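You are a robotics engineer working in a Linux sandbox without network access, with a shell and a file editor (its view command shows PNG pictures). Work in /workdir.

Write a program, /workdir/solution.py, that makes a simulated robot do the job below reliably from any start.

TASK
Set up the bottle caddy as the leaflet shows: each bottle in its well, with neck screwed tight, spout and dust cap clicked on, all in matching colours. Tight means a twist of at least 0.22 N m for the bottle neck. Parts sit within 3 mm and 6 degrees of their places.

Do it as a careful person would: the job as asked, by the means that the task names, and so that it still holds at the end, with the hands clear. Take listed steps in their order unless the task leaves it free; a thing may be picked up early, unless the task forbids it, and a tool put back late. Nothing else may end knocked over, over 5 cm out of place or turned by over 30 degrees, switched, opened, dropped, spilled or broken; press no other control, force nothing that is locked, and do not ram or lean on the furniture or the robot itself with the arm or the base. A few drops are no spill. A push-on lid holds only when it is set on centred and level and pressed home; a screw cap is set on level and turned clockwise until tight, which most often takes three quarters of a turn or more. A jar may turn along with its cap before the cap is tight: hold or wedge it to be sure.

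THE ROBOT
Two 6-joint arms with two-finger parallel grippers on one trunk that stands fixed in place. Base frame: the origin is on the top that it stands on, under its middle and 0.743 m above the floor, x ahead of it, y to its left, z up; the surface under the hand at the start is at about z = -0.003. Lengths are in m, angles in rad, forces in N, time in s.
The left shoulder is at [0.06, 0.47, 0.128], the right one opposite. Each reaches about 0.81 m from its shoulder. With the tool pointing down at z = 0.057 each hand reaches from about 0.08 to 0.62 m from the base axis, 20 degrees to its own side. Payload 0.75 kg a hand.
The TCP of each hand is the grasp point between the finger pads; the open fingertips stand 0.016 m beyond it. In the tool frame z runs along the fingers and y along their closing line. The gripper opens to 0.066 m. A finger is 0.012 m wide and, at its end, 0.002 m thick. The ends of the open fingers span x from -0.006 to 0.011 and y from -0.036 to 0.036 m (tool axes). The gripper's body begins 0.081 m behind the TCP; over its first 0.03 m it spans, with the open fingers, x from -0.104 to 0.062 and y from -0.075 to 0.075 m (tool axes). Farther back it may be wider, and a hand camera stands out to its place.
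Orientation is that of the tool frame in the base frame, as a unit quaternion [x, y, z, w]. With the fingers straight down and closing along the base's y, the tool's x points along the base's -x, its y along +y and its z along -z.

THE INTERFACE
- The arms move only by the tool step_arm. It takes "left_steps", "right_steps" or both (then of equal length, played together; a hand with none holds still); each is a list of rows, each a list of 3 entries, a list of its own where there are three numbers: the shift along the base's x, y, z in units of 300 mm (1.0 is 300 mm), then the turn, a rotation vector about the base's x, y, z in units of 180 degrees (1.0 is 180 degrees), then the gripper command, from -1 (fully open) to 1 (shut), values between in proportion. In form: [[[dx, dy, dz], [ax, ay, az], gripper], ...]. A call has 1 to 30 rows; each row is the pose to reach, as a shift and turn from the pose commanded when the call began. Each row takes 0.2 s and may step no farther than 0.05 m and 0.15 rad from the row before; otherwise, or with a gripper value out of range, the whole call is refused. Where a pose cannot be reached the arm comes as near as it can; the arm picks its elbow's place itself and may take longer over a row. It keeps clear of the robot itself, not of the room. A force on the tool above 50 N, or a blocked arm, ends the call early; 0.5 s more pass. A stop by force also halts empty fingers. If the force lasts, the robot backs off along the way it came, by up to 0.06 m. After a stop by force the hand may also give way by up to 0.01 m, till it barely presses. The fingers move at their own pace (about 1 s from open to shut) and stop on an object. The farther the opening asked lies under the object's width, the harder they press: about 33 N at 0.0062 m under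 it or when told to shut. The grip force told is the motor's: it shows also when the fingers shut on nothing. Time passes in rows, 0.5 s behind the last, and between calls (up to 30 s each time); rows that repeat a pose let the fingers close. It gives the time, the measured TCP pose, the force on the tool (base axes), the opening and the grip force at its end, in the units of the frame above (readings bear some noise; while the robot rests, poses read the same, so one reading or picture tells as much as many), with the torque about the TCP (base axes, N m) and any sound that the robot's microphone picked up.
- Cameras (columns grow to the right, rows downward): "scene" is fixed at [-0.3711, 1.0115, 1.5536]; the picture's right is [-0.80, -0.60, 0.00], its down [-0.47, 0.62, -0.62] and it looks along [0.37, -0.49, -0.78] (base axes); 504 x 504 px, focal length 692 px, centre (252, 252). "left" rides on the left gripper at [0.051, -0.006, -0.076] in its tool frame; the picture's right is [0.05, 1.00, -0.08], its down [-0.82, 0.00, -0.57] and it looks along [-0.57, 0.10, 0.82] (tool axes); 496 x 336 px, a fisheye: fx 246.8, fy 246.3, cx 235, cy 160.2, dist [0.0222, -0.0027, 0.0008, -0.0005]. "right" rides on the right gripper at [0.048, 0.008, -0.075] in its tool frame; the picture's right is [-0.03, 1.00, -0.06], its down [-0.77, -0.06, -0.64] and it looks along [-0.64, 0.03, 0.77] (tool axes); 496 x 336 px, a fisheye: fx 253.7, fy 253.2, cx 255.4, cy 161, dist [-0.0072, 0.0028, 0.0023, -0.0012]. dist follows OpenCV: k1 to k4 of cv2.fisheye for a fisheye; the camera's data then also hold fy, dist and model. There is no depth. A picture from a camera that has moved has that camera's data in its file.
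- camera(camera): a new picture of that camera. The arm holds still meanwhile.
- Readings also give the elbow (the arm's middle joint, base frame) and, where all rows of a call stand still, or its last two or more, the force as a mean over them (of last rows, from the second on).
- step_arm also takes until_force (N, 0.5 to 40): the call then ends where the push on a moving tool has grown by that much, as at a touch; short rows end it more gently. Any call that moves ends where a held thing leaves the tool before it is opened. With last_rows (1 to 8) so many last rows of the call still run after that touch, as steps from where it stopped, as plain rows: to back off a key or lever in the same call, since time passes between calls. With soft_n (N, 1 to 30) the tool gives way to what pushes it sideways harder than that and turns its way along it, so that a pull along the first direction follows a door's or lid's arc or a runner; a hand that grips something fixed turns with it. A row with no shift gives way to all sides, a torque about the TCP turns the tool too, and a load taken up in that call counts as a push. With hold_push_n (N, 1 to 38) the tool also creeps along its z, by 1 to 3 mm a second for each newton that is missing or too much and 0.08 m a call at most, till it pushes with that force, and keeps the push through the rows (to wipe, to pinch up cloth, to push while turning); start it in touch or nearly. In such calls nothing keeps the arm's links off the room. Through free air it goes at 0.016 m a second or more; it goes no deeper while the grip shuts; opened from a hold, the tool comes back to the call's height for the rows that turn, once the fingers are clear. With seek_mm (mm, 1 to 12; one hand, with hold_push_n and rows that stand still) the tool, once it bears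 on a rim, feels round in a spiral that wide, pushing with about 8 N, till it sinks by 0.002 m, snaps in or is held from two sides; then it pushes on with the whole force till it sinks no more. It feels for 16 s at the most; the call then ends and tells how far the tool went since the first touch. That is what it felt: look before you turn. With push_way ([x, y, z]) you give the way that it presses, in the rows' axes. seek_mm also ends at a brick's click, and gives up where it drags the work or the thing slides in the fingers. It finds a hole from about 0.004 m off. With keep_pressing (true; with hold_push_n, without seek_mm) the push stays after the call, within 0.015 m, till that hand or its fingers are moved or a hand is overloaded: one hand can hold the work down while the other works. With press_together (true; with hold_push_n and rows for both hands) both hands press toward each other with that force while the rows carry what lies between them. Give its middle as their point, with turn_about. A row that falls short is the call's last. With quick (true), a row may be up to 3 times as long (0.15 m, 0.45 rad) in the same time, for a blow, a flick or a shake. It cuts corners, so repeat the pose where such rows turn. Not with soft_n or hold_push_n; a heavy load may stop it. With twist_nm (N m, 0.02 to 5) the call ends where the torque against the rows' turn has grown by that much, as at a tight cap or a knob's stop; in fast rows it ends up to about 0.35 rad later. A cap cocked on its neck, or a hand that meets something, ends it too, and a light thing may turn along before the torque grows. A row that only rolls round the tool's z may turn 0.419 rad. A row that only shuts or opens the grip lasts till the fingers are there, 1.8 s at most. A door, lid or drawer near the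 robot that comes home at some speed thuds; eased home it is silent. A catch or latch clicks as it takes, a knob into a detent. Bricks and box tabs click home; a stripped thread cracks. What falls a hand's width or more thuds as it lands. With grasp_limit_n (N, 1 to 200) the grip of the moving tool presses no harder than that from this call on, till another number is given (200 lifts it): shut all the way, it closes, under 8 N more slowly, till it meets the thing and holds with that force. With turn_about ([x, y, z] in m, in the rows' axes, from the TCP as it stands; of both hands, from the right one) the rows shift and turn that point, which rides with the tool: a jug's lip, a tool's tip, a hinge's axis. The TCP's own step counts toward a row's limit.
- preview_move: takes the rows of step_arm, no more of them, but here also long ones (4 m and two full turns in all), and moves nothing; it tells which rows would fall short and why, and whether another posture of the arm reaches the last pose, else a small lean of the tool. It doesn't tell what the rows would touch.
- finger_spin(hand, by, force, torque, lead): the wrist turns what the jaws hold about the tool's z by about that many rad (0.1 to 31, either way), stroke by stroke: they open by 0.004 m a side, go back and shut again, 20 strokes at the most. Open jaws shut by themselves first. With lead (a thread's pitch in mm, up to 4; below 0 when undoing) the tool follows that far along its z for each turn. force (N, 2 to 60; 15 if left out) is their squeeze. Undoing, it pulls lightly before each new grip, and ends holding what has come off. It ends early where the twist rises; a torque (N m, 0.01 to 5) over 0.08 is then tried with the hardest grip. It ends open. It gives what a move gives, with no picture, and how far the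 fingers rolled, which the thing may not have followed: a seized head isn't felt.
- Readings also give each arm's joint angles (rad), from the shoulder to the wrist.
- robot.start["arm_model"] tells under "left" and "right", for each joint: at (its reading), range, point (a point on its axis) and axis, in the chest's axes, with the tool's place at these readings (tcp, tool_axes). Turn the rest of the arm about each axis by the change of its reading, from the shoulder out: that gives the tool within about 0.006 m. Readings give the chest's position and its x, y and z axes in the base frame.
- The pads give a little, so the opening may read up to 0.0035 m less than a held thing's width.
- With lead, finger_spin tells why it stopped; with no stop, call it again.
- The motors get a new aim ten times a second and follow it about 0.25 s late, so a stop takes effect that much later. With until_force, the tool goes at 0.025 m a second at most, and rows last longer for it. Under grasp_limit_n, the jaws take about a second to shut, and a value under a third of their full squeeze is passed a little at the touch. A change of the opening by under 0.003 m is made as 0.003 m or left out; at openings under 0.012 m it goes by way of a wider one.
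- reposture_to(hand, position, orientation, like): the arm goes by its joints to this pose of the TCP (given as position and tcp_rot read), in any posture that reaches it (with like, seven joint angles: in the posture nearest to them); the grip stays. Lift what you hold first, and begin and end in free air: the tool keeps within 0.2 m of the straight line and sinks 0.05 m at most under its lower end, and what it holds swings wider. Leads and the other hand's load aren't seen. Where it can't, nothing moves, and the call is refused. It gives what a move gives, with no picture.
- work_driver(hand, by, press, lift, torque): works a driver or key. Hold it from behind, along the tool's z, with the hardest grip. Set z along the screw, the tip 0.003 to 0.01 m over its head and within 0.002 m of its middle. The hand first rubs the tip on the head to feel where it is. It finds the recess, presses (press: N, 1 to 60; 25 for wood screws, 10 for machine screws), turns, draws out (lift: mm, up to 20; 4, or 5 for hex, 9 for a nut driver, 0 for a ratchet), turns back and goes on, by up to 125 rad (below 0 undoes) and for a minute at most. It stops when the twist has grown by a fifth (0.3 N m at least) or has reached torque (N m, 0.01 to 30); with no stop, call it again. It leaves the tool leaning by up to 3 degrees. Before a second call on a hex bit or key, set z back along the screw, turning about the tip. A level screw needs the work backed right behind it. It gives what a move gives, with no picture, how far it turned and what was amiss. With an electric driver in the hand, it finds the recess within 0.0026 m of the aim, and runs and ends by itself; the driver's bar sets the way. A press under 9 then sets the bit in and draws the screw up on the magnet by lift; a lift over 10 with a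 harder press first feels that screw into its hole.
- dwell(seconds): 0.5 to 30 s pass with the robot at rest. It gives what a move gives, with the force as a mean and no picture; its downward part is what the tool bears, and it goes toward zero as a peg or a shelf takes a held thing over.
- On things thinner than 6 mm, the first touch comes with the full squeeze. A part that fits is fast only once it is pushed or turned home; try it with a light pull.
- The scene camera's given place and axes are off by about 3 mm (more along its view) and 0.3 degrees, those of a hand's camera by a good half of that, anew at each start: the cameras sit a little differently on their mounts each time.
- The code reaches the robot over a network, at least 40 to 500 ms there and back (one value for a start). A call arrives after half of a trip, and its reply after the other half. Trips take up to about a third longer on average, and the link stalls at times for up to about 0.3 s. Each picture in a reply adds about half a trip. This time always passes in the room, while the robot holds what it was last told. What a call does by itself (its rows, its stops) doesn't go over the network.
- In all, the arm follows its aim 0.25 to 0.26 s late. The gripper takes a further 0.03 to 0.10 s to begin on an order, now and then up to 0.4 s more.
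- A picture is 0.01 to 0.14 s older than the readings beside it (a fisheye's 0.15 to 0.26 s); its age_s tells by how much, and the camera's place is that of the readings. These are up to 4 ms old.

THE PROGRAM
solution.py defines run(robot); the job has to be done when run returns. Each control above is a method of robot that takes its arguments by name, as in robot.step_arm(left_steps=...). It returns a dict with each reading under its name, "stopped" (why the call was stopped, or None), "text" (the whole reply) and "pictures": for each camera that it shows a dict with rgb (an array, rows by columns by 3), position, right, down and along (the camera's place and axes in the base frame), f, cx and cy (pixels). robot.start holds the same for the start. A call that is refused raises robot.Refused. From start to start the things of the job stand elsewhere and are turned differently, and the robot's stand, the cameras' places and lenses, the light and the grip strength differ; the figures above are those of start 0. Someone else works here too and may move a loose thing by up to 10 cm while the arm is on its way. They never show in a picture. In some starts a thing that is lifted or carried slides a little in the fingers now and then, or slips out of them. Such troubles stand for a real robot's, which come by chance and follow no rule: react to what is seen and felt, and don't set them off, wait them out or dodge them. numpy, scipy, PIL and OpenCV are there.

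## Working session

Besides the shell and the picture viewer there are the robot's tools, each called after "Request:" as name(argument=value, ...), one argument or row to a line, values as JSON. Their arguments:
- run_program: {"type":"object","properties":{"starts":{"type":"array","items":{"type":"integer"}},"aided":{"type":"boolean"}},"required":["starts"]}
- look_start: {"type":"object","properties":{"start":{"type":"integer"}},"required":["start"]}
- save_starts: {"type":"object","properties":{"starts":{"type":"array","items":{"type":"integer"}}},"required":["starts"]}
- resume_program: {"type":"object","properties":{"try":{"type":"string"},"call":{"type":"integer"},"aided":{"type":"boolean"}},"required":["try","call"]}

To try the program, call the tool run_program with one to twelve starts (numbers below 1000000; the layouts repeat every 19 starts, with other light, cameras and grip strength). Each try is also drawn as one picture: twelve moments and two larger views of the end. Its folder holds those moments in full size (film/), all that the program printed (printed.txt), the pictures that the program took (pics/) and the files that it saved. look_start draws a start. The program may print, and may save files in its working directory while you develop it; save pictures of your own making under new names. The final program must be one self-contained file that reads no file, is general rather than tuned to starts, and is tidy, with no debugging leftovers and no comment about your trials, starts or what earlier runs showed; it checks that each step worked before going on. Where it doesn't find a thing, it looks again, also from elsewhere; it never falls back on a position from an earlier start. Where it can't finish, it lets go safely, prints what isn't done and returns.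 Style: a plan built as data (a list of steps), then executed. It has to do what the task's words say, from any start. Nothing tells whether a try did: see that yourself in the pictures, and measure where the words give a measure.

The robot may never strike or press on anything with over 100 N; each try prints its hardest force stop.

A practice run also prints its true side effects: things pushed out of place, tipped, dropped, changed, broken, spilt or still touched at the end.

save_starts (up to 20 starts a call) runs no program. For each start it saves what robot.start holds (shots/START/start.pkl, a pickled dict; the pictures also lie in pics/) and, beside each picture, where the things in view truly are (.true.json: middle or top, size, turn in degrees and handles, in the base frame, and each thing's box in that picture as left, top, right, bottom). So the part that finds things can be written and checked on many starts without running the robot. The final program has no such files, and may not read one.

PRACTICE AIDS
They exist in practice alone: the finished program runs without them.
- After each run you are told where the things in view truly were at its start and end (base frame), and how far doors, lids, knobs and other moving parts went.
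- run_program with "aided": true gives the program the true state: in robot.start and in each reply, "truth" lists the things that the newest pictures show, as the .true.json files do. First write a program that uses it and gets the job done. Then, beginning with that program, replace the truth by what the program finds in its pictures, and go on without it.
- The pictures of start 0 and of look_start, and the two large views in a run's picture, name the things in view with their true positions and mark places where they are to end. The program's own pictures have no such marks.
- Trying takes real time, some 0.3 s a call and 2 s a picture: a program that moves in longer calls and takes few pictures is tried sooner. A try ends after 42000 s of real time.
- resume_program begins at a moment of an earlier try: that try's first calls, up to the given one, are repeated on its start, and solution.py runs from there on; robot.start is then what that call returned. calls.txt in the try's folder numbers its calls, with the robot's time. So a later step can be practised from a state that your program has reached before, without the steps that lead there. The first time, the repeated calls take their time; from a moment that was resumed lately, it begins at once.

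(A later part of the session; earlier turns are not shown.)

View /workdir/v/t.png

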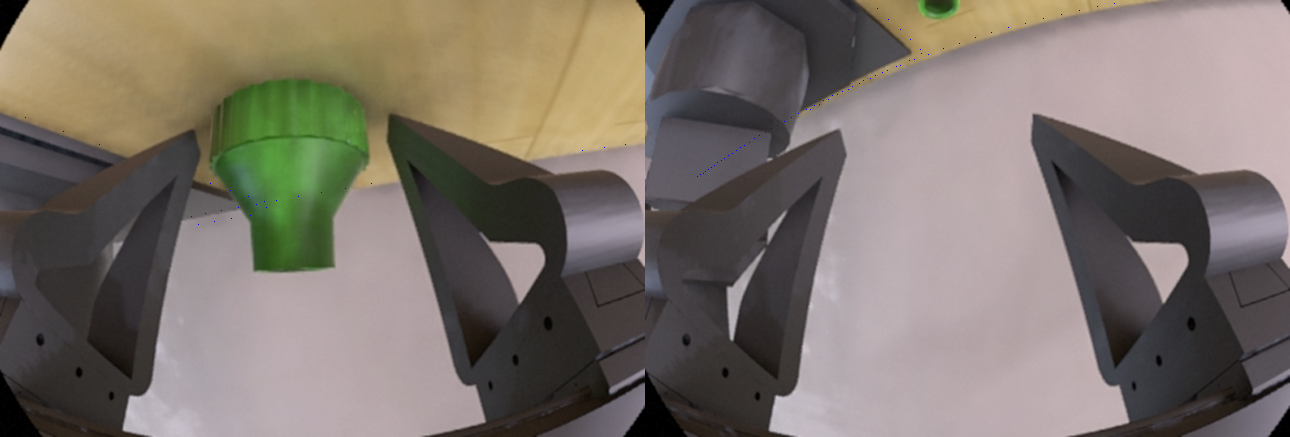

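```bash
cd /workdir && ls && wc -l src/*.py && cat src/00_head.py src/10_geom.py src/15_shapes.py src/20_arm.py
```

```text
build.py
dev_tail.py
dv.py
exp
lib0.py
pics
py
runs
shots
solution.py
src
start0
sub.py
v
   25 src/00_head.py
   82 src/10_geom.py
  186 src/15_shapes.py
  232 src/20_arm.py
   92 src/30_view.py
   94 src/40_calib.py
   86 src/45_sight.py
  104 src/55_parts.py
  180 src/57_room.py
   65 src/60_hands.py
  114 src/65_grips.py
  100 src/70_handling.py
 1360 total
"""Sets up the bottle caddy: bottles, necks, spouts, dust caps and the jigger, in the leaflet's order.

The hand cameras first survey the table. Those pictures calibrate the arms and give a model of the
furniture and the parts. Each step of PLAN is then planned in that model, guided by close-up
pictures, and checked before the next one begins.
"""
import itertools
from collections import namedtuple
from functools import cached_property

import cv2
import numpy as np
from scipy.optimize import linear_sum_assignment
from scipy.sparse import coo_matrix
from scipy.sparse.csgraph import connected_components, dijkstra
from scipy.spatial import ConvexHull
from scipy.spatial.transform import Rotation

MM, DEG = 1e-3, np.pi / 180
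X, Y, Z = np.eye(3)
COLOURS = ("green", "orange", "red", "yellow")


class Setback(Exception):
    """A step did not work out; it may be tried again."""
# ---------------------------------------------------------------- geometry
# A pose is a 4 x 4 matrix; most functions also take stacks of them.

def length(v):
    return np.linalg.norm(v, axis=-1)


def unit(v):
    v = np.asarray(v, float)
    return v / (length(v)[..., None] + 1e-12)


def dot(a, b):
    return np.sum(a * b, axis=-1)


def heading(angle):
    return np.stack([np.cos(angle), np.sin(angle), np.zeros(np.shape(angle))], -1)


def pose(rotation, position):
    shape = np.broadcast_shapes(np.shape(rotation)[:-2], np.shape(position)[:-1])
    out = np.zeros(shape + (4, 4))
    out[..., :3, :3], out[..., :3, 3], out[..., 3, 3] = rotation, position, 1
    return out


def shift(vector):
    return pose(np.eye(3), np.asarray(vector, float))


def turn(axis, angle=1.0):
    vector = np.asarray(axis, float) * np.asarray(angle, float)[..., None]
    matrix = Rotation.from_rotvec(vector.reshape(-1, 3)).as_matrix()
    return pose(matrix.reshape(vector.shape + (3,)), np.zeros(3))


def frame(z, y, position):
    """The pose whose z axis is z and whose y axis is as near to y as can be."""
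    z, y = np.broadcast_arrays(unit(z), y)
    x = unit(np.cross(y, z))
    return pose(np.stack([x, np.cross(z, x), z], -1), position)


def inverse(a):
    back = np.swapaxes(a[..., :3, :3], -1, -2)
    return pose(back, -(back @ a[..., :3, 3:])[..., 0])


def carry(a, points):
    """Points given in the frame a, in the frame that a is given in."""
    return points @ np.swapaxes(a[..., :3, :3], -1, -2) + (a[..., None, :3, 3] if np.ndim(points) > 1 else a[..., :3, 3])


def nudged(a, step):
    """The pose a, shifted and turned along its own axes by a 6-vector."""
    return a @ shift(step[..., :3]) @ turn(step[..., 3:])


def gap(a, b):
    """Shift and rotation vector, in base axes, that lead from pose b to pose a."""
    spin = a[..., :3, :3] @ np.swapaxes(b[..., :3, :3], -1, -2)
    return a[..., :3, 3] - b[..., :3, 3], Rotation.from_matrix(spin).as_rotvec()


def between(a, b, count):
    """Poses along the straight way from a to b, both included."""
    move, spin = gap(b, a)
    share = np.linspace(0, 1, count)
    return pose(turn(spin, share)[:, :3, :3] @ a[:3, :3], a[:3, 3] + share[:, None] * move)


def solve(residuals, start, spread, scales, noise):
    """Robust Gauss-Newton. Each unknown has a prior of 0 +- spread; residuals gives one row a measurement."""
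    x = np.array(start, float)
    for scale in scales:
        miss = residuals(x)
        weight = 1 / (1 + dot(miss, miss) / scale ** 2)[:, None] / noise
        slope = np.stack([((residuals(x + d) - miss) * weight).ravel() / 1e-6 for d in np.eye(len(x)) * 1e-6], 1)
        normal = slope.T @ slope + np.diag(1 / np.square(spread))
        x -= np.linalg.solve(normal, slope.T @ (miss * weight).ravel() + x / np.square(spread))
    return x
# ---------------------------------------------------------------- shapes
# A shape is a set of convex pieces, in mm at the nominal size. A piece runs between two level sections;
# a section is a rounded rectangle: x, y, z of its middle, the straight half sides a, b and the radius r.

COMPASS = heading(np.arange(24) * 15 * DEG)
FINE_COMPASS, MID_COMPASS = heading((np.arange(73) + [[0], [0.5]]) * 5 * DEG)


def section(z, r=0, a=0, b=0, x=0, y=0):
    return [x, y, z, a, b, r]


def lathe(*profile, x=0):
    """The pieces of a round thing, from pairs of height and radius."""
    return [[section(*low, x=x), section(*high, x=x)] for low, high in zip(profile, profile[1:]) if high[0] > low[0]]


def block(a, b, low, high, r=0, x=0, y=0):
    return [[section(z, r, a - r, b - r, x, y) for z in (low, high)]]


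def breadth(sections, ways):
    """How far each section stands out along each level direction."""
    return sections[..., :2] @ ways[:, :2].T + sections[..., 3:5] @ np.abs(ways[:, :2]).T + sections[..., 5:]


def rim(sections, ways):
    """The point of each section that stands out farthest along its direction."""
    return sections[..., :3] + sections[..., 3:] * np.sign(ways) + sections[..., 5:] * ways


def spaced(corners, step):
    """Evenly spaced points along a line through the corners, each with the line's direction."""
    run = np.append(0, np.cumsum(length(np.diff(corners, axis=0))))
    count = max(1, round(run[-1] / step))
    marks = (np.arange(count)[:, None] + [0.5, 0.4, 0.6]) * run[-1] / count
    points = np.stack([np.interp(marks, run, column) for column in np.transpose(corners)], -1)
    return np.hstack([points[:, 0], unit(points[:, 2] - points[:, 1])])


def entry(planes, eye, rays, grown=0.0):
    """How far each ray runs till it enters each convex piece; infinite where it misses."""
    height, rate = planes[..., :3] @ eye + planes[..., 3] - grown, planes[..., :3] @ rays.T + 1e-12
    reach = -height[..., None] / rate
    near, far = np.where(rate < 0, reach, 0).max(1), np.where(rate > 0, reach, np.inf).min(1)
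    return np.where(near < far, near, np.inf)


class Shape:
    """Coloured and plain pieces, and the creases that show besides their outlines."""

    def __init__(self, coloured=(), plain=(), creases=(), step=3.0):
        self.pieces, self.step = np.array([*coloured, *plain], float) * MM, step * MM
        self.coloured = np.arange(len(self.pieces)) < len(coloured)
        low, high = self.pieces[:, 0], self.pieces[:, 1]
        flare = (breadth(high, COMPASS) - breadth(low, COMPASS)) / (high - low)[:, 2:3]
        walls = np.dstack([COMPASS - flare[..., None] * Z, flare * low[:, 2:3] - breadth(low, COMPASS)])
        ends = [[[0, 0, -1, bottom], [0, 0, 1, -top]] for bottom, top in self.pieces[:, :, 2]]
        self.planes = np.hstack([walls / length(walls[..., :3])[..., None], ends])
        sections = np.unique(self.pieces.reshape(-1, 6), axis=0)
        rings = [spaced(rim(ring, MID_COMPASS), self.step) for ring in [*sections, *np.multiply(creases, MM)]]
        self.rings, self.creases = np.vstack(rings), sum(len(ring) for ring in rings[len(sections):])
        self.slant = 1 / np.hypot(1, np.abs(flare).max(1))
        self.points = np.vstack([rim(ring, MID_COMPASS[4::9]) for ring in sections])
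        self.height, self.radius = sections[:, 2].max(), breadth(sections, COMPASS).max()

    def distance(self, points):
        low, high, z = self.pieces[:, 0], self.pieces[:, 1], points[:, 2:]
        level = low + (high - low) * np.clip((z - low[:, 2]) / (high - low)[:, 2], 0, 1)[..., None]
        out = np.abs(points[:, None, :2] - level[..., :2]) - level[..., 3:5]
        aside = (length(out.clip(0)) + out.max(-1).clip(None, 0) - level[..., 5]) * self.slant
        over = np.maximum(low[:, 2] - z, z - high[:, 2])
        return (np.hypot(aside.clip(0), over.clip(0)) + np.maximum(aside, over).clip(None, 0)).min(1)

    def edges(self, eye):
        """Points and directions on all lines that may be edges as seen from the eye; the creases come last."""
        low, high = self.pieces[:, 0], self.pieces[:, 1]
        level = low + (high - low) * (eye[2] - low[:, 2:3]) / (high - low)[:, 2:3]
        piece, k = np.nonzero(np.diff(breadth(level, FINE_COMPASS) > FINE_COMPASS @ eye))
        return np.vstack([spaced(ends, self.step) for ends in rim(self.pieces[piece], MID_COMPASS[k, None])] + [self.rings])


WELLS, RING, WELL_FLOOR, WELL_RIM = -150 + 78 * np.arange(4), 156, 18.2, 42.3  # along the caddy, and heights
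PEGS = (-79.5, -26.5, 26.5, 79.5)
LABELS = [piece for side in (-23.85, 23.85)
          for piece in block(0.1, 21.15, 9, 79.7, x=side) + block(21.15, 0.1, 9, 79.7, y=side)]
SHAPES = {
    "bottle": Shape(LABELS, block(23.85, 23.85, 0, 86.8) + [[section(86.8, 0, 23.85, 23.85), section(93, 0, 19.5, 19.5)]]
                    + lathe((93, 18.9), (106.4, 18.9)), [section(106.4, 17.65)], 4),
    "neck": Shape(lathe((0, 23.9), (16.4, 24), (16.4, 23.2), (35, 11.5), (46.3, 11.2)), [], [section(46.3, 8.3)]),
    "spout": Shape(lathe((0, 7), (1.2, 7.95), (11.6, 7.95), (11.6, 11.8), (23.3, 11.8)), lathe((23.3, 4.1), (54, 2.45)), step=2),
    "cap": Shape(lathe((0, 7.95), (32.4, 7.9), (33.8, 6.6)), step=2),
    "jigger": Shape(lathe((0, 17.9), (34, 7.4), (86, 20.8)), [], [section(86, 20.4)]),
    "caddy": Shape([], block(195, 44.5, 2.2, 16.2, 9) + [[section(16.2, 9, 186, 35.5), section(WELL_FLOOR, 7.5, 186, 35.5)]]
                   + [block(33, 33, WELL_FLOOR, WELL_RIM, x=x)[0] for x in WELLS] + lathe((WELL_FLOOR, 22.6), (29, 22.6), x=RING),
                   [section(WELL_RIM, 0, 33, 33, x) for x in WELLS] + [section(29, r, x=RING) for r in (19.1, 22.6)], 6),
    **{kind: Shape([], block(104, 24.6, 0, 13.5, 6) + [lathe((13.5, r), (top, r), x=x)[0] for x in PEGS],
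                   [section(top, 0.7 * r, x=x) for x in PEGS] + [section(13.5, 6, 98, 18.6)], 7)
       for kind, r, top in (("peg rack", 2.6, 28), ("socket rack", 12.3, 21))},
}

# How high each part's foot ends over the caddy's floor, and how deep it then sits in or on what takes it, in mm.
Seat = namedtuple("Seat", "height depth")
SEATS = {"bottle": Seat(0, 24.3), "neck": Seat(95, 11.4), "spout": Seat(129.7, 11.6), "cap": Seat(153, 30.7), "jigger": Seat(0, 11)}


def stacked(*kinds):
    """These parts, fitted together, as one shape."""
    pieces = np.vstack([SHAPES[kind].pieces / MM + section(SEATS[kind].height) for kind in kinds])
    coloured = np.concatenate([SHAPES[kind].coloured for kind in kinds])
    mouth = [section(SEATS["neck"].height + 46.3, 8.3)] if kinds[-1] == "neck" else []
    return Shape(pieces[coloured], pieces[~coloured], mouth)


BASES = {"neck": SHAPES["bottle"], "spout": stacked("bottle", "neck"), "cap": stacked("bottle", "neck", "spout")}


class Thing:
    """A shape at a pose. A part has its foot at the origin and its axis along z."""

    def __init__(self, kind, colour, place, size=1.0, shape=None):
        self.kind, self.colour, self.pose, self.size, self.shape = kind, colour, place, size, shape or SHAPES[kind]

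    def __str__(self):
        return f"{self.colour} {self.kind}"

    def at(self, place):
        return Thing(self.kind, self.colour, place, self.size, self.shape)

    def move_to(self, place):
        """Takes on a new pose; a round part keeps its turn about its axis."""
        self.pose = place if self.kind in ("bottle", "caddy") else frame(place[:3, 2], self.pose[:3, 1], place[:3, 3])

    def local(self, points):
        return carry(inverse(self.pose), points) / self.size

    def world(self, points):
        return carry(self.pose, points * self.size)

    @property
    def height(self):
        return self.shape.height * self.size

    @property
    def axis(self):
        return self.pose[:3, 2]

    @property
    def centre(self):
        return self.pose[:3, 3] + self.axis * self.height / 2

    @property
    def reach(self):
        return np.hypot(self.shape.radius * self.size, self.height / 2)

    @property
    def bottom(self):
        return self.world(self.shape.rings[:, :3])[:, 2].min()

    def spheres(self):
        """Spheres (x, y, z, radius) that roughly fill a part."""
        radius = min(self.shape.radius, self.shape.height / 2)
        heights = np.linspace(0.7 * radius, self.shape.height - radius, 4)
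        return np.column_stack([self.world(np.outer(heights, Z)), np.full(4, radius * self.size)])

    def entry(self, eye, rays, grown=0.0):
        return entry(self.shape.planes, self.local(eye), rays @ self.pose[:3, :3], grown) * self.size


def clearances(points, radii, things, far=0.04):
    """The least gap between each set of spheres and each thing; big spheres keep a margin of their own."""
    count, radii = points.shape[-2], np.broadcast_to(1.15 * radii, points.shape[:-1]).ravel()
    flat, gaps = points.reshape(-1, 3), np.full((len(things), len(radii) // count), far)
    least, most = np.ascontiguousarray([flat.T - radii - far, flat.T + radii + far])
    for thing, own in zip(things, gaps):
        corners = thing.world(thing.shape.points)
        near = np.flatnonzero(least[2] < corners[:, 2].max())
        for k in (1, 0):
            near = near[(least[k, near] < corners[:, k].max()) & (most[k, near] > corners[:, k].min())]
        if len(near):
            np.minimum.at(own, near // count, thing.shape.distance(thing.local(flat[near])) * thing.size - radii[near])
    return gaps.T.reshape(points.shape[:-2] + (len(things),))


def clearance(points, radii, things, far=0.04):
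    return clearances(points, radii, things, far).min(-1)
# ---------------------------------------------------------------- arms

UPPER_ARM, FOREARM, HAND = np.array([0.05955, 0.0, 0.3]), 0.3, 0.19974
FULL_OPENING = 0.066
JOINT_PLAY = np.array([2.7, 10.8, 6.0, 2.0, 2.4, 3.3]) * 1e-3  # how far friction lets a joint trail its aim
JOINT_DROOP = np.array([0.0, 2.6, 2.1, 17.0, 13.0, 0.0]) * 1e-3  # rad for each N m of the arm's own weight
JOINT_LOW = np.array([-2.6, -1.7, 0.38, -2.95, 0.2, -2.98])
JOINT_HIGH = np.array([2.6, 1.19, 3.0, 2.95, 2.16, 2.98])

# The arm's bulk as spheres (x, y, z, radius), in the frames of its links; a finger's from its inner face.
UPPER_BULK = np.array([[0, 0, 170, 35], [0, 0, 230, 35], [10, 0, 290, 45], [60, 0, 300, 52]]) * MM
FORE_BULK = np.array([[0, 0, z, 40] for z in (60, 110, 160, 210, 255)]) * MM
HAND_BULK = np.array([[x, y, -93, 18] for x in (-10, 10) for y in (-60, -30, 0, 30, 60)] + [
    [-14, 0, -115, 36], [-92, 0, -115, 34], [-58, 0, -125, 28], [52, 0, -86, 23], [35, 0, -112, 22],
    [0, 0, -150, 38], [0, 0, -195, 42]]) * MM
FINGER_BULK = np.array([[x, 1 + 0.23 * up, 16 - up, 1.2 + 0.21 * up] for up in (1.5, 5, 10, 17, 27, 40, 57, 76)
                        for x in (-1 - 0.22 * up, 8 + 0.13 * up)] + [[x, 37, -63, 15] for x in (-10, 14)]) * MM


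def hand_bulk(opening):
    finger = FINGER_BULK + [0, opening / 2, 0, 0]
    return np.vstack([HAND_BULK, finger, finger * [1, -1, 1, 1]])


class Link:
    """The connection to the robot, with its newest readings."""

    def __init__(self, robot):
        self.robot, self.reading = robot, robot.start

    def __call__(self, control, **arguments):
        try:
            reply = getattr(self.robot, control)(**arguments)
        except self.robot.Refused as refusal:
            raise Setback(f"{control} was refused: {refusal}") from refusal
        if "left_position" in reply:
            self.reading = reply
        return reply


class Arm:
    """One arm. Joint angles and poses are the true ones: the readings plus the calibrated offsets."""

    def __init__(self, link, side):
        self.link, self.side, self.sign = link, side, 1 if side == "left" else -1
        self.shoulder = np.add(link.reading["chest position"], link.reading["arm_model"][side]["point"][1]).round(3)
        self.offset, self.footing = np.zeros(6), np.zeros(3)  # errors of the joint readings and the shoulder's place
        self.start_anew()
        self.opening = FULL_OPENING
        self.load, self.hold = None, None  # the part in the hand, and its pose in the tool frame
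        self.told_mount = inverse(self.read_pose()) @ camera_pose(link.reading["pictures"][side])
        self.mount, self.balance = self.told_mount, np.ones(3, np.float32)

    def start_anew(self):
        """Takes the arm to be where it was meant to be. aim is what the motors were last told, as far as is known."""
        self.meant, self.lead = self.joints, np.zeros(6)
        self.aim = self.aim_for(self.meant)

    def read(self, name):
        return np.array(self.link.reading[f"{self.side}_{name}"])

    def read_pose(self):
        return pose(Rotation.from_quat(self.read("tcp_rot")).as_matrix(), self.read("position"))

    def read_joints(self):
        told = np.delete(self.read("joint angles"), 2) * [-self.sign, 1, 1, -self.sign, 1, -self.sign]
        solved = self.joints_for(shift(self.footing) @ self.read_pose())
        return (told + solved) / 2 if np.abs(told - solved).max() < 0.02 else told

    @property
    def joints(self):
        return self.read_joints() + self.offset

    @property
    def pose(self):
        return self.tool(self.joints)

    @property
    def width(self):
        return float(self.read("gripper_width"))

    def links(self, q):
        """Poses of the upper arm, forearm, wrist and tool."""
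        upper = shift(self.shoulder + self.footing) @ turn(Z, q[..., 0]) @ turn(Y, q[..., 1])
        fore = upper @ shift(UPPER_ARM) @ turn(Y, q[..., 2])
        wrist = fore @ shift(Z * FOREARM) @ turn(Z, q[..., 3]) @ turn(Y, q[..., 4])
        return upper, fore, wrist, wrist @ turn(Z, q[..., 5]) @ shift(Z * HAND)

    def tool(self, q):
        return self.links(q)[3]

    def bulk(self, q, opening, *loads):
        """Middles and radii of the spheres that fill the arm, the hand and what it holds."""
        upper, fore, _, tool = self.links(q)
        parts = [(upper, UPPER_BULK), (fore, FORE_BULK), (tool, np.vstack([hand_bulk(opening), *loads]))]
        return (np.concatenate([carry(link, spheres[:, :3]) for link, spheres in parts], -2),
                np.concatenate([spheres[:, 3] for _, spheres in parts]))

    def joints_for(self, tool):
        """Elbow-up joint angles; out of reach the elbow is straight, which lies beyond its limit."""
        wrist = tool[..., :3, 3] - HAND * tool[..., :3, 2] - self.shoulder - self.footing
        span, upper = length(wrist), length(UPPER_ARM)
        waist = np.arctan2(wrist[..., 1], wrist[..., 0])
        slope = np.arctan2(length(wrist[..., :2]), wrist[..., 2])
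        rise = np.arccos(np.clip((upper ** 2 + span ** 2 - FOREARM ** 2) / (2 * upper * span), -1, 1))
        fore = slope + np.arccos(np.clip((FOREARM ** 2 + span ** 2 - upper ** 2) / (2 * FOREARM * span), -1, 1))
        lean = slope - rise - np.arctan2(UPPER_ARM[0], UPPER_ARM[2])
        m = turn(Y, -fore) @ turn(Z, -waist) @ tool
        return np.stack([waist, lean, fore - lean, np.arctan2(m[..., 1, 2], m[..., 0, 2]),
                         np.arccos(np.clip(m[..., 2, 2], -1, 1)), np.arctan2(m[..., 2, 1], -m[..., 2, 0])], -1)

    def within_reach(self, tool):
        """The pose, drawn toward the shoulder as far as the arm's length demands."""
        wrist = tool[..., :3, 3] - HAND * tool[..., :3, 2] - self.shoulder - self.footing
        return shift(unit(wrist) * (0.6005 - length(wrist)).clip(None, 0)[..., None]) @ tool

    def leeway(self, q):
        """How far, in rad, the joints are from their limits, the wrist from the waist and the hand from the forearm."""
        out = FOREARM * np.sin(q[..., 1] + q[..., 2]) + UPPER_ARM[2] * np.sin(q[..., 1]) + UPPER_ARM[0] * np.cos(q[..., 1])
        fold = np.arccos(-0.73 * np.sin(q[..., 4]) * np.cos(q[..., 5]) - 0.68 * np.cos(q[..., 4]))
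        return np.min([(q - JOINT_LOW).min(-1), (JOINT_HIGH - q).min(-1), 4 * (out - 0.1), fold - 0.55], 0)

    def route(self, start, goal, room, margin=15 * MM):
        """A path of joint angles to the goal on which room(q) keeps the margin, or as much as its ends have."""
        ends, rng = np.array([start, goal]), np.random.default_rng(0)
        cramped, lever = room(ends) - 2 * MM, np.array([0.5, 0.5, 0.4, 0.2, 0.2, 0.1])

        def passable(a, b):
            way = np.linspace(a, b, 3 + int(length((b - a) * lever) / 0.02))
            wanted = (cramped + 0.15 * (length((way[:, None] - ends) * lever) - 0.02).clip(0)).min(1)
            return (room(way) > np.minimum(margin, wanted)).all()

        if passable(*ends):
            return ends[1:]
        lifted = [self.joints_for(shift(Z * lift) @ self.tool(ends)) for lift in (0.04, 0.08, 0.13, 0.2)]
        random = np.linspace(*ends, 240) + rng.normal([0, -0.15, -0.1, 0, 0, 0], 0.25, (240, 6)) * rng.uniform(0.4, 2, (240, 1))
        nodes = np.vstack([*lifted, random])
        nodes = np.vstack([ends, nodes[(self.leeway(nodes) > 0) & (room(nodes) > 1.5 * margin)]])
        cost, checked = length((nodes[:, None] - nodes) * lever) + 0.05, set()
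        for _ in range(900):
            before = dijkstra(cost, indices=1, return_predecessors=True)[1]
            way = [0]
            while way[-1] not in (1, -9999):
                way.append(before[way[-1]])
            if way[-1] != 1:
                break
            for a, b in set(zip(way, way[1:])) - checked:
                if not passable(nodes[a], nodes[b]):
                    cost[a, b] = cost[b, a] = 0
                    cost[[a, b]] *= 1.01
                    break
                checked.add((a, b))
            else:
                return nodes[way[1:]]
        raise Setback(f"the {self.side} arm has no free way")

    def jacobian(self, q, tip):
        """How a point of the tool frame shifts and turns with each joint."""
        return np.hstack(gap(self.tool(q + np.eye(6) * 1e-6) @ shift(tip), self.tool(q) @ shift(tip))).T / 1e-6

    def aim_for(self, q):
        """The aim that holds the arm's weight at these joint angles."""
        upper, fore, _, tool = self.links(q[..., None, :] + np.eye(7, 6) * 1e-6)
        energy = 7.8 * upper[..., 2, :] @ [0.02, 0, 0.2, 1] + 7.4 * fore[..., 2, :] @ [0, 0, 0.17, 1]
        energy += 7.8 * tool[..., 2, :] @ [0, 0, -0.13, 1]
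        return q - self.offset + JOINT_DROOP * (energy[..., :6] - energy[..., 6:]) / 1e-6

    def send(self, aims, **options):
        """Runs the motors through these aims, one row each."""
        for first in range(0, len(aims), 25):
            batch = np.array(aims[first:first + 25])
            moves, spins = gap(self.tool(batch), self.tool(self.aim))
            grip = float(np.clip(1 - 2 * self.opening / FULL_OPENING, -1, 1))
            rows = [[(m / 0.3).tolist(), (s / np.pi).tolist(), grip] for m, s in zip(moves, spins)]
            reply = self.link("step_arm", **{f"{self.side}_steps": rows}, **options)
            self.aim = batch[-1]
            if reply["stopped"]:
                self.start_anew()
                raise Setback(f"the {self.side} arm stopped: {reply['stopped']}")
        return reply

    def glide(self, path, pace=1.0, free=True):
        """Follows a path of joint angles, easing in and out, with each aim ahead by the joint's play."""
        path = np.vstack([self.meant, path])
        path = np.vstack([np.linspace(a, b, 2 + int(np.abs(b - a).max() / 0.05))[:-1]
                          for a, b in zip(path, path[1:])] + [path[-1]])
        tools = self.tool(path)
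        moves, spins = gap(tools[1:], tools[:-1])
        rows = np.max([length(moves) / 0.036, length(spins) / 0.115, np.abs(np.diff(path, axis=0)).max(1) / 0.18], 0)
        way = np.append(0, np.cumsum(rows + 1e-9))
        for count in itertools.count(2):
            k = np.arange(count)
            speed = np.minimum(pace, np.minimum(0.35 * (k + 1), 0.04 * 2.2 ** np.minimum(k[::-1], 9)))
            if speed.sum() >= way[-1]:
                break
        marks = np.append(0, np.cumsum(speed)) / speed.sum() * way[-1]
        stops = np.stack([np.interp(marks, way, column) for column in path.T], 1)
        aims = self.aim_for(stops[1:])
        for aim, step in zip(aims, np.diff(stops, axis=0)):
            self.lead = np.clip(self.lead + 4 * step, -JOINT_PLAY, JOINT_PLAY)
            aim += self.lead
        self.meant = path[-1]
        self.send([*aims, aims[-1]])
        if free:
            move, spin = gap(self.pose, tools[-1])
            told = self.tool(self.aim)
            self.aim = self.joints_for(pose(turn(0.3 * spin)[:3, :3] @ told[:3, :3], told[:3, 3] + 0.4 * move))
        note("        glide", count, (gap(self.pose, tools[-1])[0] / MM).round(1), ((self.joints - path[-1]) * 1e3).round(1))

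    def line(self, goal, pace=0.5, free=True):
        """Takes the tool straight to a pose; free tells that it will touch nothing."""
        path = self.joints_for(between(self.tool(self.meant), self.within_reach(goal), 9))
        if self.leeway(path[1:]).min() < min(-0.1, self.leeway(path[0])) or np.abs(np.diff(path, axis=0)).max() > 0.5:
            raise Setback(f"the {self.side} arm cannot go straight to a pose")
        self.glide(path[1:], pace, free)

    def settle(self, goal, tip=np.zeros(3)):
        """Goes to a nearby pose, then works off what is left at the tip with the joints that have least play."""
        goal = self.within_reach(goal)
        self.line(goal, 0.3)
        for _ in range(4):
            miss = (carry(goal, tip) - carry(self.pose, tip)) * [1, 1, 0.45]
            if length(miss) < 0.9 * MM:
                break
            ease = np.array([0.4, 0.2, 0.4, 1, 1, 0])
            rates = self.jacobian(self.joints, tip)[:3] * ease * [[1], [1], [0.45]]
            self.send([self.aim + 0.8 * ease * (rates.T @ np.linalg.solve(rates @ rates.T + 1e-3 * np.eye(3), miss))])
        note("        settle", _, ((carry(goal, tip) - carry(self.pose, tip)) / MM).round(1))

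    def grip(self, opening, **options):
        self.opening = opening
        self.send([self.aim] * 2, **options)
```

```bash
cd /workdir && cat src/60_hands.py src/65_grips.py
```

```text
# ---------------------------------------------------------------- moving and looking

# Hand poses for the left arm, mirrored for the right one: x, y, z, yaw and pitch in degrees.
HOME = (0.36, 0.40, 0.28, 0, 0)
SURVEY = [(0.43, 0.27, 0.31, 70, 40), (0.38, 0.26, 0.31, 85, 20), (0.33, 0.38, 0.28, 110, -20), (0.12, 0.07, 0.29, 0, 10),
          (0.15, 0.11, 0.30, 0, -20), (0.18, 0.08, 0.24, 10, -20), (0.48, 0.15, 0.25, 0, -20), (0.14, 0.19, 0.28, -150, 40),
          (0.23, 0.15, 0.32, -150, 40), (0.48, 0.08, 0.28, -170, 40), (0.48, 0.18, 0.27, -140, 40),
          (0.48, 0.32, 0.29, -180, 40), (0.45, 0.46, 0.31, -90, 30), (0.43, 0.10, 0.24, -70, -30), (0.39, 0.36, 0.26, -40, -10)]

# The space in which a loose part may stand, and what the arms keep out of till they have seen the room.
CLUTTER = fixture("clutter", block(900, 900, -100, 120))
UNSEEN = [CLUTTER, fixture("wall", block(900, 100, 0, 900, y=-650)), fixture("counter", block(900, 100, 0, 170, y=750)),
          fixture("leaflet", block(10, 330, 0, 340), shift([0.43, 0.03, 0]) @ turn(Y, 30 * DEG)), POLE]


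def stance(arm, x, y, z, yaw, pitch):
    return shift([x, y * arm.sign, z]) @ turn(Z, yaw * arm.sign * DEG) @ turn(Y, np.pi + pitch * DEG)


class Hands:
    """Both arms, and the model of the room that they move in. One arm works while the other waits at HOME."""

    def __init__(self, robot):
        self.link = Link(robot)
        self.arms = [Arm(self.link, "left"), Arm(self.link, "right")]
        self.room, self.busy, self.overview = None, self.arms[1], []

    def space(self, arm, *more):
        """A function that tells how much room the arm and its load have at any joint angles."""
        things = [self.room.table, *self.room.others(arm.load), *more] if self.room else UNSEEN
        loads = [arm.load.at(arm.hold).spheres()] if arm.load else []
        return lambda q: clearance(*arm.bulk(q, max(arm.width, arm.opening), *loads), things)

    def aloft(self, arm, q):
        """Joint angles near these at which the arm is above all loose parts."""
        lifts, swings = np.meshgrid(np.arange(0, 0.26, 0.02), np.arange(0, 0.8, 0.05))
        tries = arm.joints_for(arm.within_reach(shift(lifts[..., None] * Z) @ arm.tool(q))) - swings[..., None] * np.eye(6)[1]
        cost = lifts + 0.6 * swings + 9 * (0.02 - self.space(arm, CLUTTER)(tries)).clip(0) + 9 * (arm.leeway(tries) < 0)
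        return tries.reshape(-1, 6)[cost.argmin()]

    def travel(self, arm, tool):
        """Takes the arm up, and over the loose parts to above a pose."""
        goal = arm.joints_for(arm.within_reach(tool))
        if self.busy is not arm:
            self.travel(self.busy, stance(self.busy, *HOME))
            self.busy = arm
        start = self.aloft(arm, arm.meant)
        arm.glide([*arm.route(arm.meant, start, self.space(arm)),
                   *arm.route(start, self.aloft(arm, goal), self.space(arm, CLUTTER))])

    def reach(self, arm, tool):
        arm.glide(arm.route(arm.meant, arm.joints_for(arm.within_reach(tool)), self.space(arm)))

    def look(self, arm):
        view = View(arm, self.link("camera", camera=arm.side)["pictures"][arm.side])
        if arm.load:
            arm.load.pose = view.tool @ arm.hold
        return view

    def survey(self):
        self.overview = []
        for arm, place in itertools.product(self.arms, SURVEY + [HOME]):
            self.travel(arm, stance(arm, *place))
            self.overview.append(self.look(arm))
        self.room = Room(self.arms, self.overview)
# ---------------------------------------------------------------- choosing grips

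# How each kind of part is held: the height on its axis, where that point lies along the tool's x and z, and the
# part's width there (all mm); the squeeze in N; and how unsuited some leans of the tool are for fitting it.
# A lean is the angle between tool and part in degrees, above 0 where the camera is on the side of the part's top.
Grip = namedtuple("Grip", "height x z width squeeze leans")
GRIPS = {"bottle": Grip(70, 3, 6, 47.7, 200, {-90: 9, -45: 2.5, 0: 0, 45: 2.5, 90: 9}),
         "neck": Grip(9, 1, 10, 48, 200, {-90: 20, -45: 3, -5: 0, 5: 1, 20: 30, 50: 30, 65: 12, 90: 20}),
         "spout": Grip(17.5, 3, 8, 23.6, 200, {-90: 14, -45: 4, 0: 0, 45: 0.5, 60: 2, 90: 9}),
         "cap": Grip(20, 3, 11.5, 15.9, 7, {-90: 14, -45: 4, 0: 0, 45: 0.5, 60: 2, 90: 9}),
         "jigger": Grip(84, 3, 6, 41, 15, {-90: 20, -45: 4, -10: 0, 5: 1, 30: 6, 90: 20})}
LEANS = np.arange(-135, 136, 7.5)
Choice = namedtuple("Choice", "cost arm place grip")  # grip is the tool's pose in the frame of the part at its place
RELAY_COST, TOO_AWKWARD = 5.0, 40.0


def holds_for(part, leans):
    """The part's pose in the tool frame, for each lean."""
    grip = GRIPS[part.kind]
    return shift(np.array([grip.x, 0, grip.z]) * MM) @ turn(Y, np.pi - leans * DEG) @ shift(-Z * grip.height * MM * part.size)


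def opening_for(part):
    return min(FULL_OPENING, (GRIPS[part.kind].width * part.size + 13) * MM)


def levelled(part):
    """A round part's pose, turned about its axis so that its y axis is level."""
    if part.kind == "bottle" or abs(part.axis[2]) > 0.98:
        return part.pose
    return frame(part.axis, np.cross(Z, part.axis), part.pose[:3, 3])


def awkwardness(arm, tools, opening, things, rise):
    """How near the arm comes to its limits and to things at each tool pose, behind it and above it."""
    cost = np.full(tools.shape[:-2], np.inf)
    able = (tools[..., 2, 2] < 0.05) & (np.abs(tools[..., 2, 1]) < 0.3)
    able[able] = arm.leeway(arm.joints_for(tools[able])) > 0
    tools = tools[able]
    ways = np.stack([tools, tools @ shift(-Z * rise / 2), tools @ shift(-Z * rise),
                     shift(Z * rise / 2) @ tools, shift(Z * rise) @ tools], 1)
    q = arm.joints_for(arm.within_reach(ways))
    short = length((arm.within_reach(ways) - ways)[..., :3, 3]) @ [1 / MM, 0.1 / MM, 0.03 / MM, 0.1 / MM, 0.03 / MM]
    gaps = clearances(*arm.bulk(q, opening), things).min(1)
    gaps += [5 * MM * (thing.kind in ("table", "stand", "peg rack", "socket rack")) for thing in things]
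    cost[able] = (np.exp((0.08 - arm.leeway(q).min(1)).clip(None, 1) / 0.06) + np.exp((5 * MM - gaps) / (3.5 * MM)).sum(-1)
                  + short ** 2 + 6 * np.ptp(q, axis=1).max(-1) ** 2 + (tools[:, 2, 1] / 0.08) ** 2 + 0.1 * q[:, 0, 3] ** 2)
    return cost


class Transfer:
    """The ways to get a part to its goal: in one grip, or setting it down on the table and taking it anew."""

    def __init__(self, room, arms, part):
        self.room, self.arms, self.part = room, arms, part
        self.spins = turn(Z, np.arange(0, 360, 90 if part.kind == "bottle" else 15) * DEG)
        self.things, self.holds = [room.table, *room.others(part)], holds_for(part, LEANS)

    def costs(self, arm, places, holds, rise=0.06):
        """The cost of each place, hold and turn about the part's axis."""
        tools = np.asarray(places)[:, None, None] @ self.spins @ inverse(holds)[:, None]
        return awkwardness(arm, tools, opening_for(self.part), self.things, rise)

    def fitting(self, arm, holds):
        leans = np.arctan2(holds[:, 0, 2], -holds[:, 2, 2]) / DEG
        unsuited = np.interp(leans, *zip(*GRIPS[self.part.kind].leans.items()))
        return self.costs(arm, [self.room.seat(self.part)], holds, (SEATS[self.part.kind].depth + 15) * MM) + unsuited[:, None]

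    @cached_property
    def relays(self):
        """Free places on the table, with the cost of going on from each."""
        room, spots = self.room, []
        grid = room.on_table(np.mgrid[0.05:0.55:0.02, -0.5:0.5:0.02, 0:1].reshape(3, -1).T)
        free = clearance(grid[:, None] + np.outer([0.01, 0.1], Z), np.zeros(2), room.others(self.part), 0.09) - self.part.reach / 2
        for _ in range(14):
            spots.append(grid[(free - 0.06 * np.abs(grid[:, 1])).argmax()])
            free[length(grid - spots[-1]) < 0.08] = -1
        tilt = 90 if self.part.axis[2] < -0.7 else RESTS[self.part.kind][0]
        yaws = range(0, 360, 30) if tilt else range(0, 90, 30 if self.part.kind == "bottle" else 90)
        places = [resting(self.part, tilt, yaw * DEG, spot).pose for spot in spots for yaw in yaws]
        handling = np.array([self.costs(arm, places, self.holds).min(-1) for arm in self.arms])
        onward = (handling + [self.fitting(arm, self.holds).min(-1) for arm in self.arms]).min((0, 2))
        again = (handling + (handling + onward[:, None]).min(1, keepdims=True)).min((0, 2)) + RELAY_COST
        return places, np.minimum(onward, again) + RELAY_COST

    def relaying(self, arm, holds):
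        return self.costs(arm, self.relays[0], holds) + self.relays[1][:, None, None]

    def best(self, arm, places, holds, costs):
        place, hold, spin = np.unravel_index(costs.argmin(), costs.shape)
        return Choice(costs.min(), arm, places[place], self.spins[spin] @ inverse(holds[hold]))

    def cheapest(self, choices):
        """The best of choices(way), trying the way over the table only where it might be better."""
        found = choices(self.fitting)
        if min(choice.cost for choice in found) > 1.6 * RELAY_COST:
            found += choices(self.relaying)
        choice = min(found, key=lambda choice: choice.cost)
        note("    choice", self.part, [round(float(c.cost), 1) for c in found])
        if choice.cost > TOO_AWKWARD:
            raise Setback(f"there is no room to handle the {self.part}")
        return choice

    def taking(self):
        """Which arm is to take the part, and how."""
        here = [levelled(self.part)]
        return self.cheapest(lambda way: [
            self.best(arm, here, self.holds, self.costs(arm, here, self.holds) + way(arm, self.holds).min((0, 2))[:, None])
            for arm in self.arms])

    def leaving(self, arm):
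        """Where the arm is to put the part as it now holds it."""
        return self.cheapest(lambda way: [self.best(
            arm, self.relays[0] if way == self.relaying else [self.room.seat(self.part)], arm.hold[None], way(arm, arm.hold[None]))])
```

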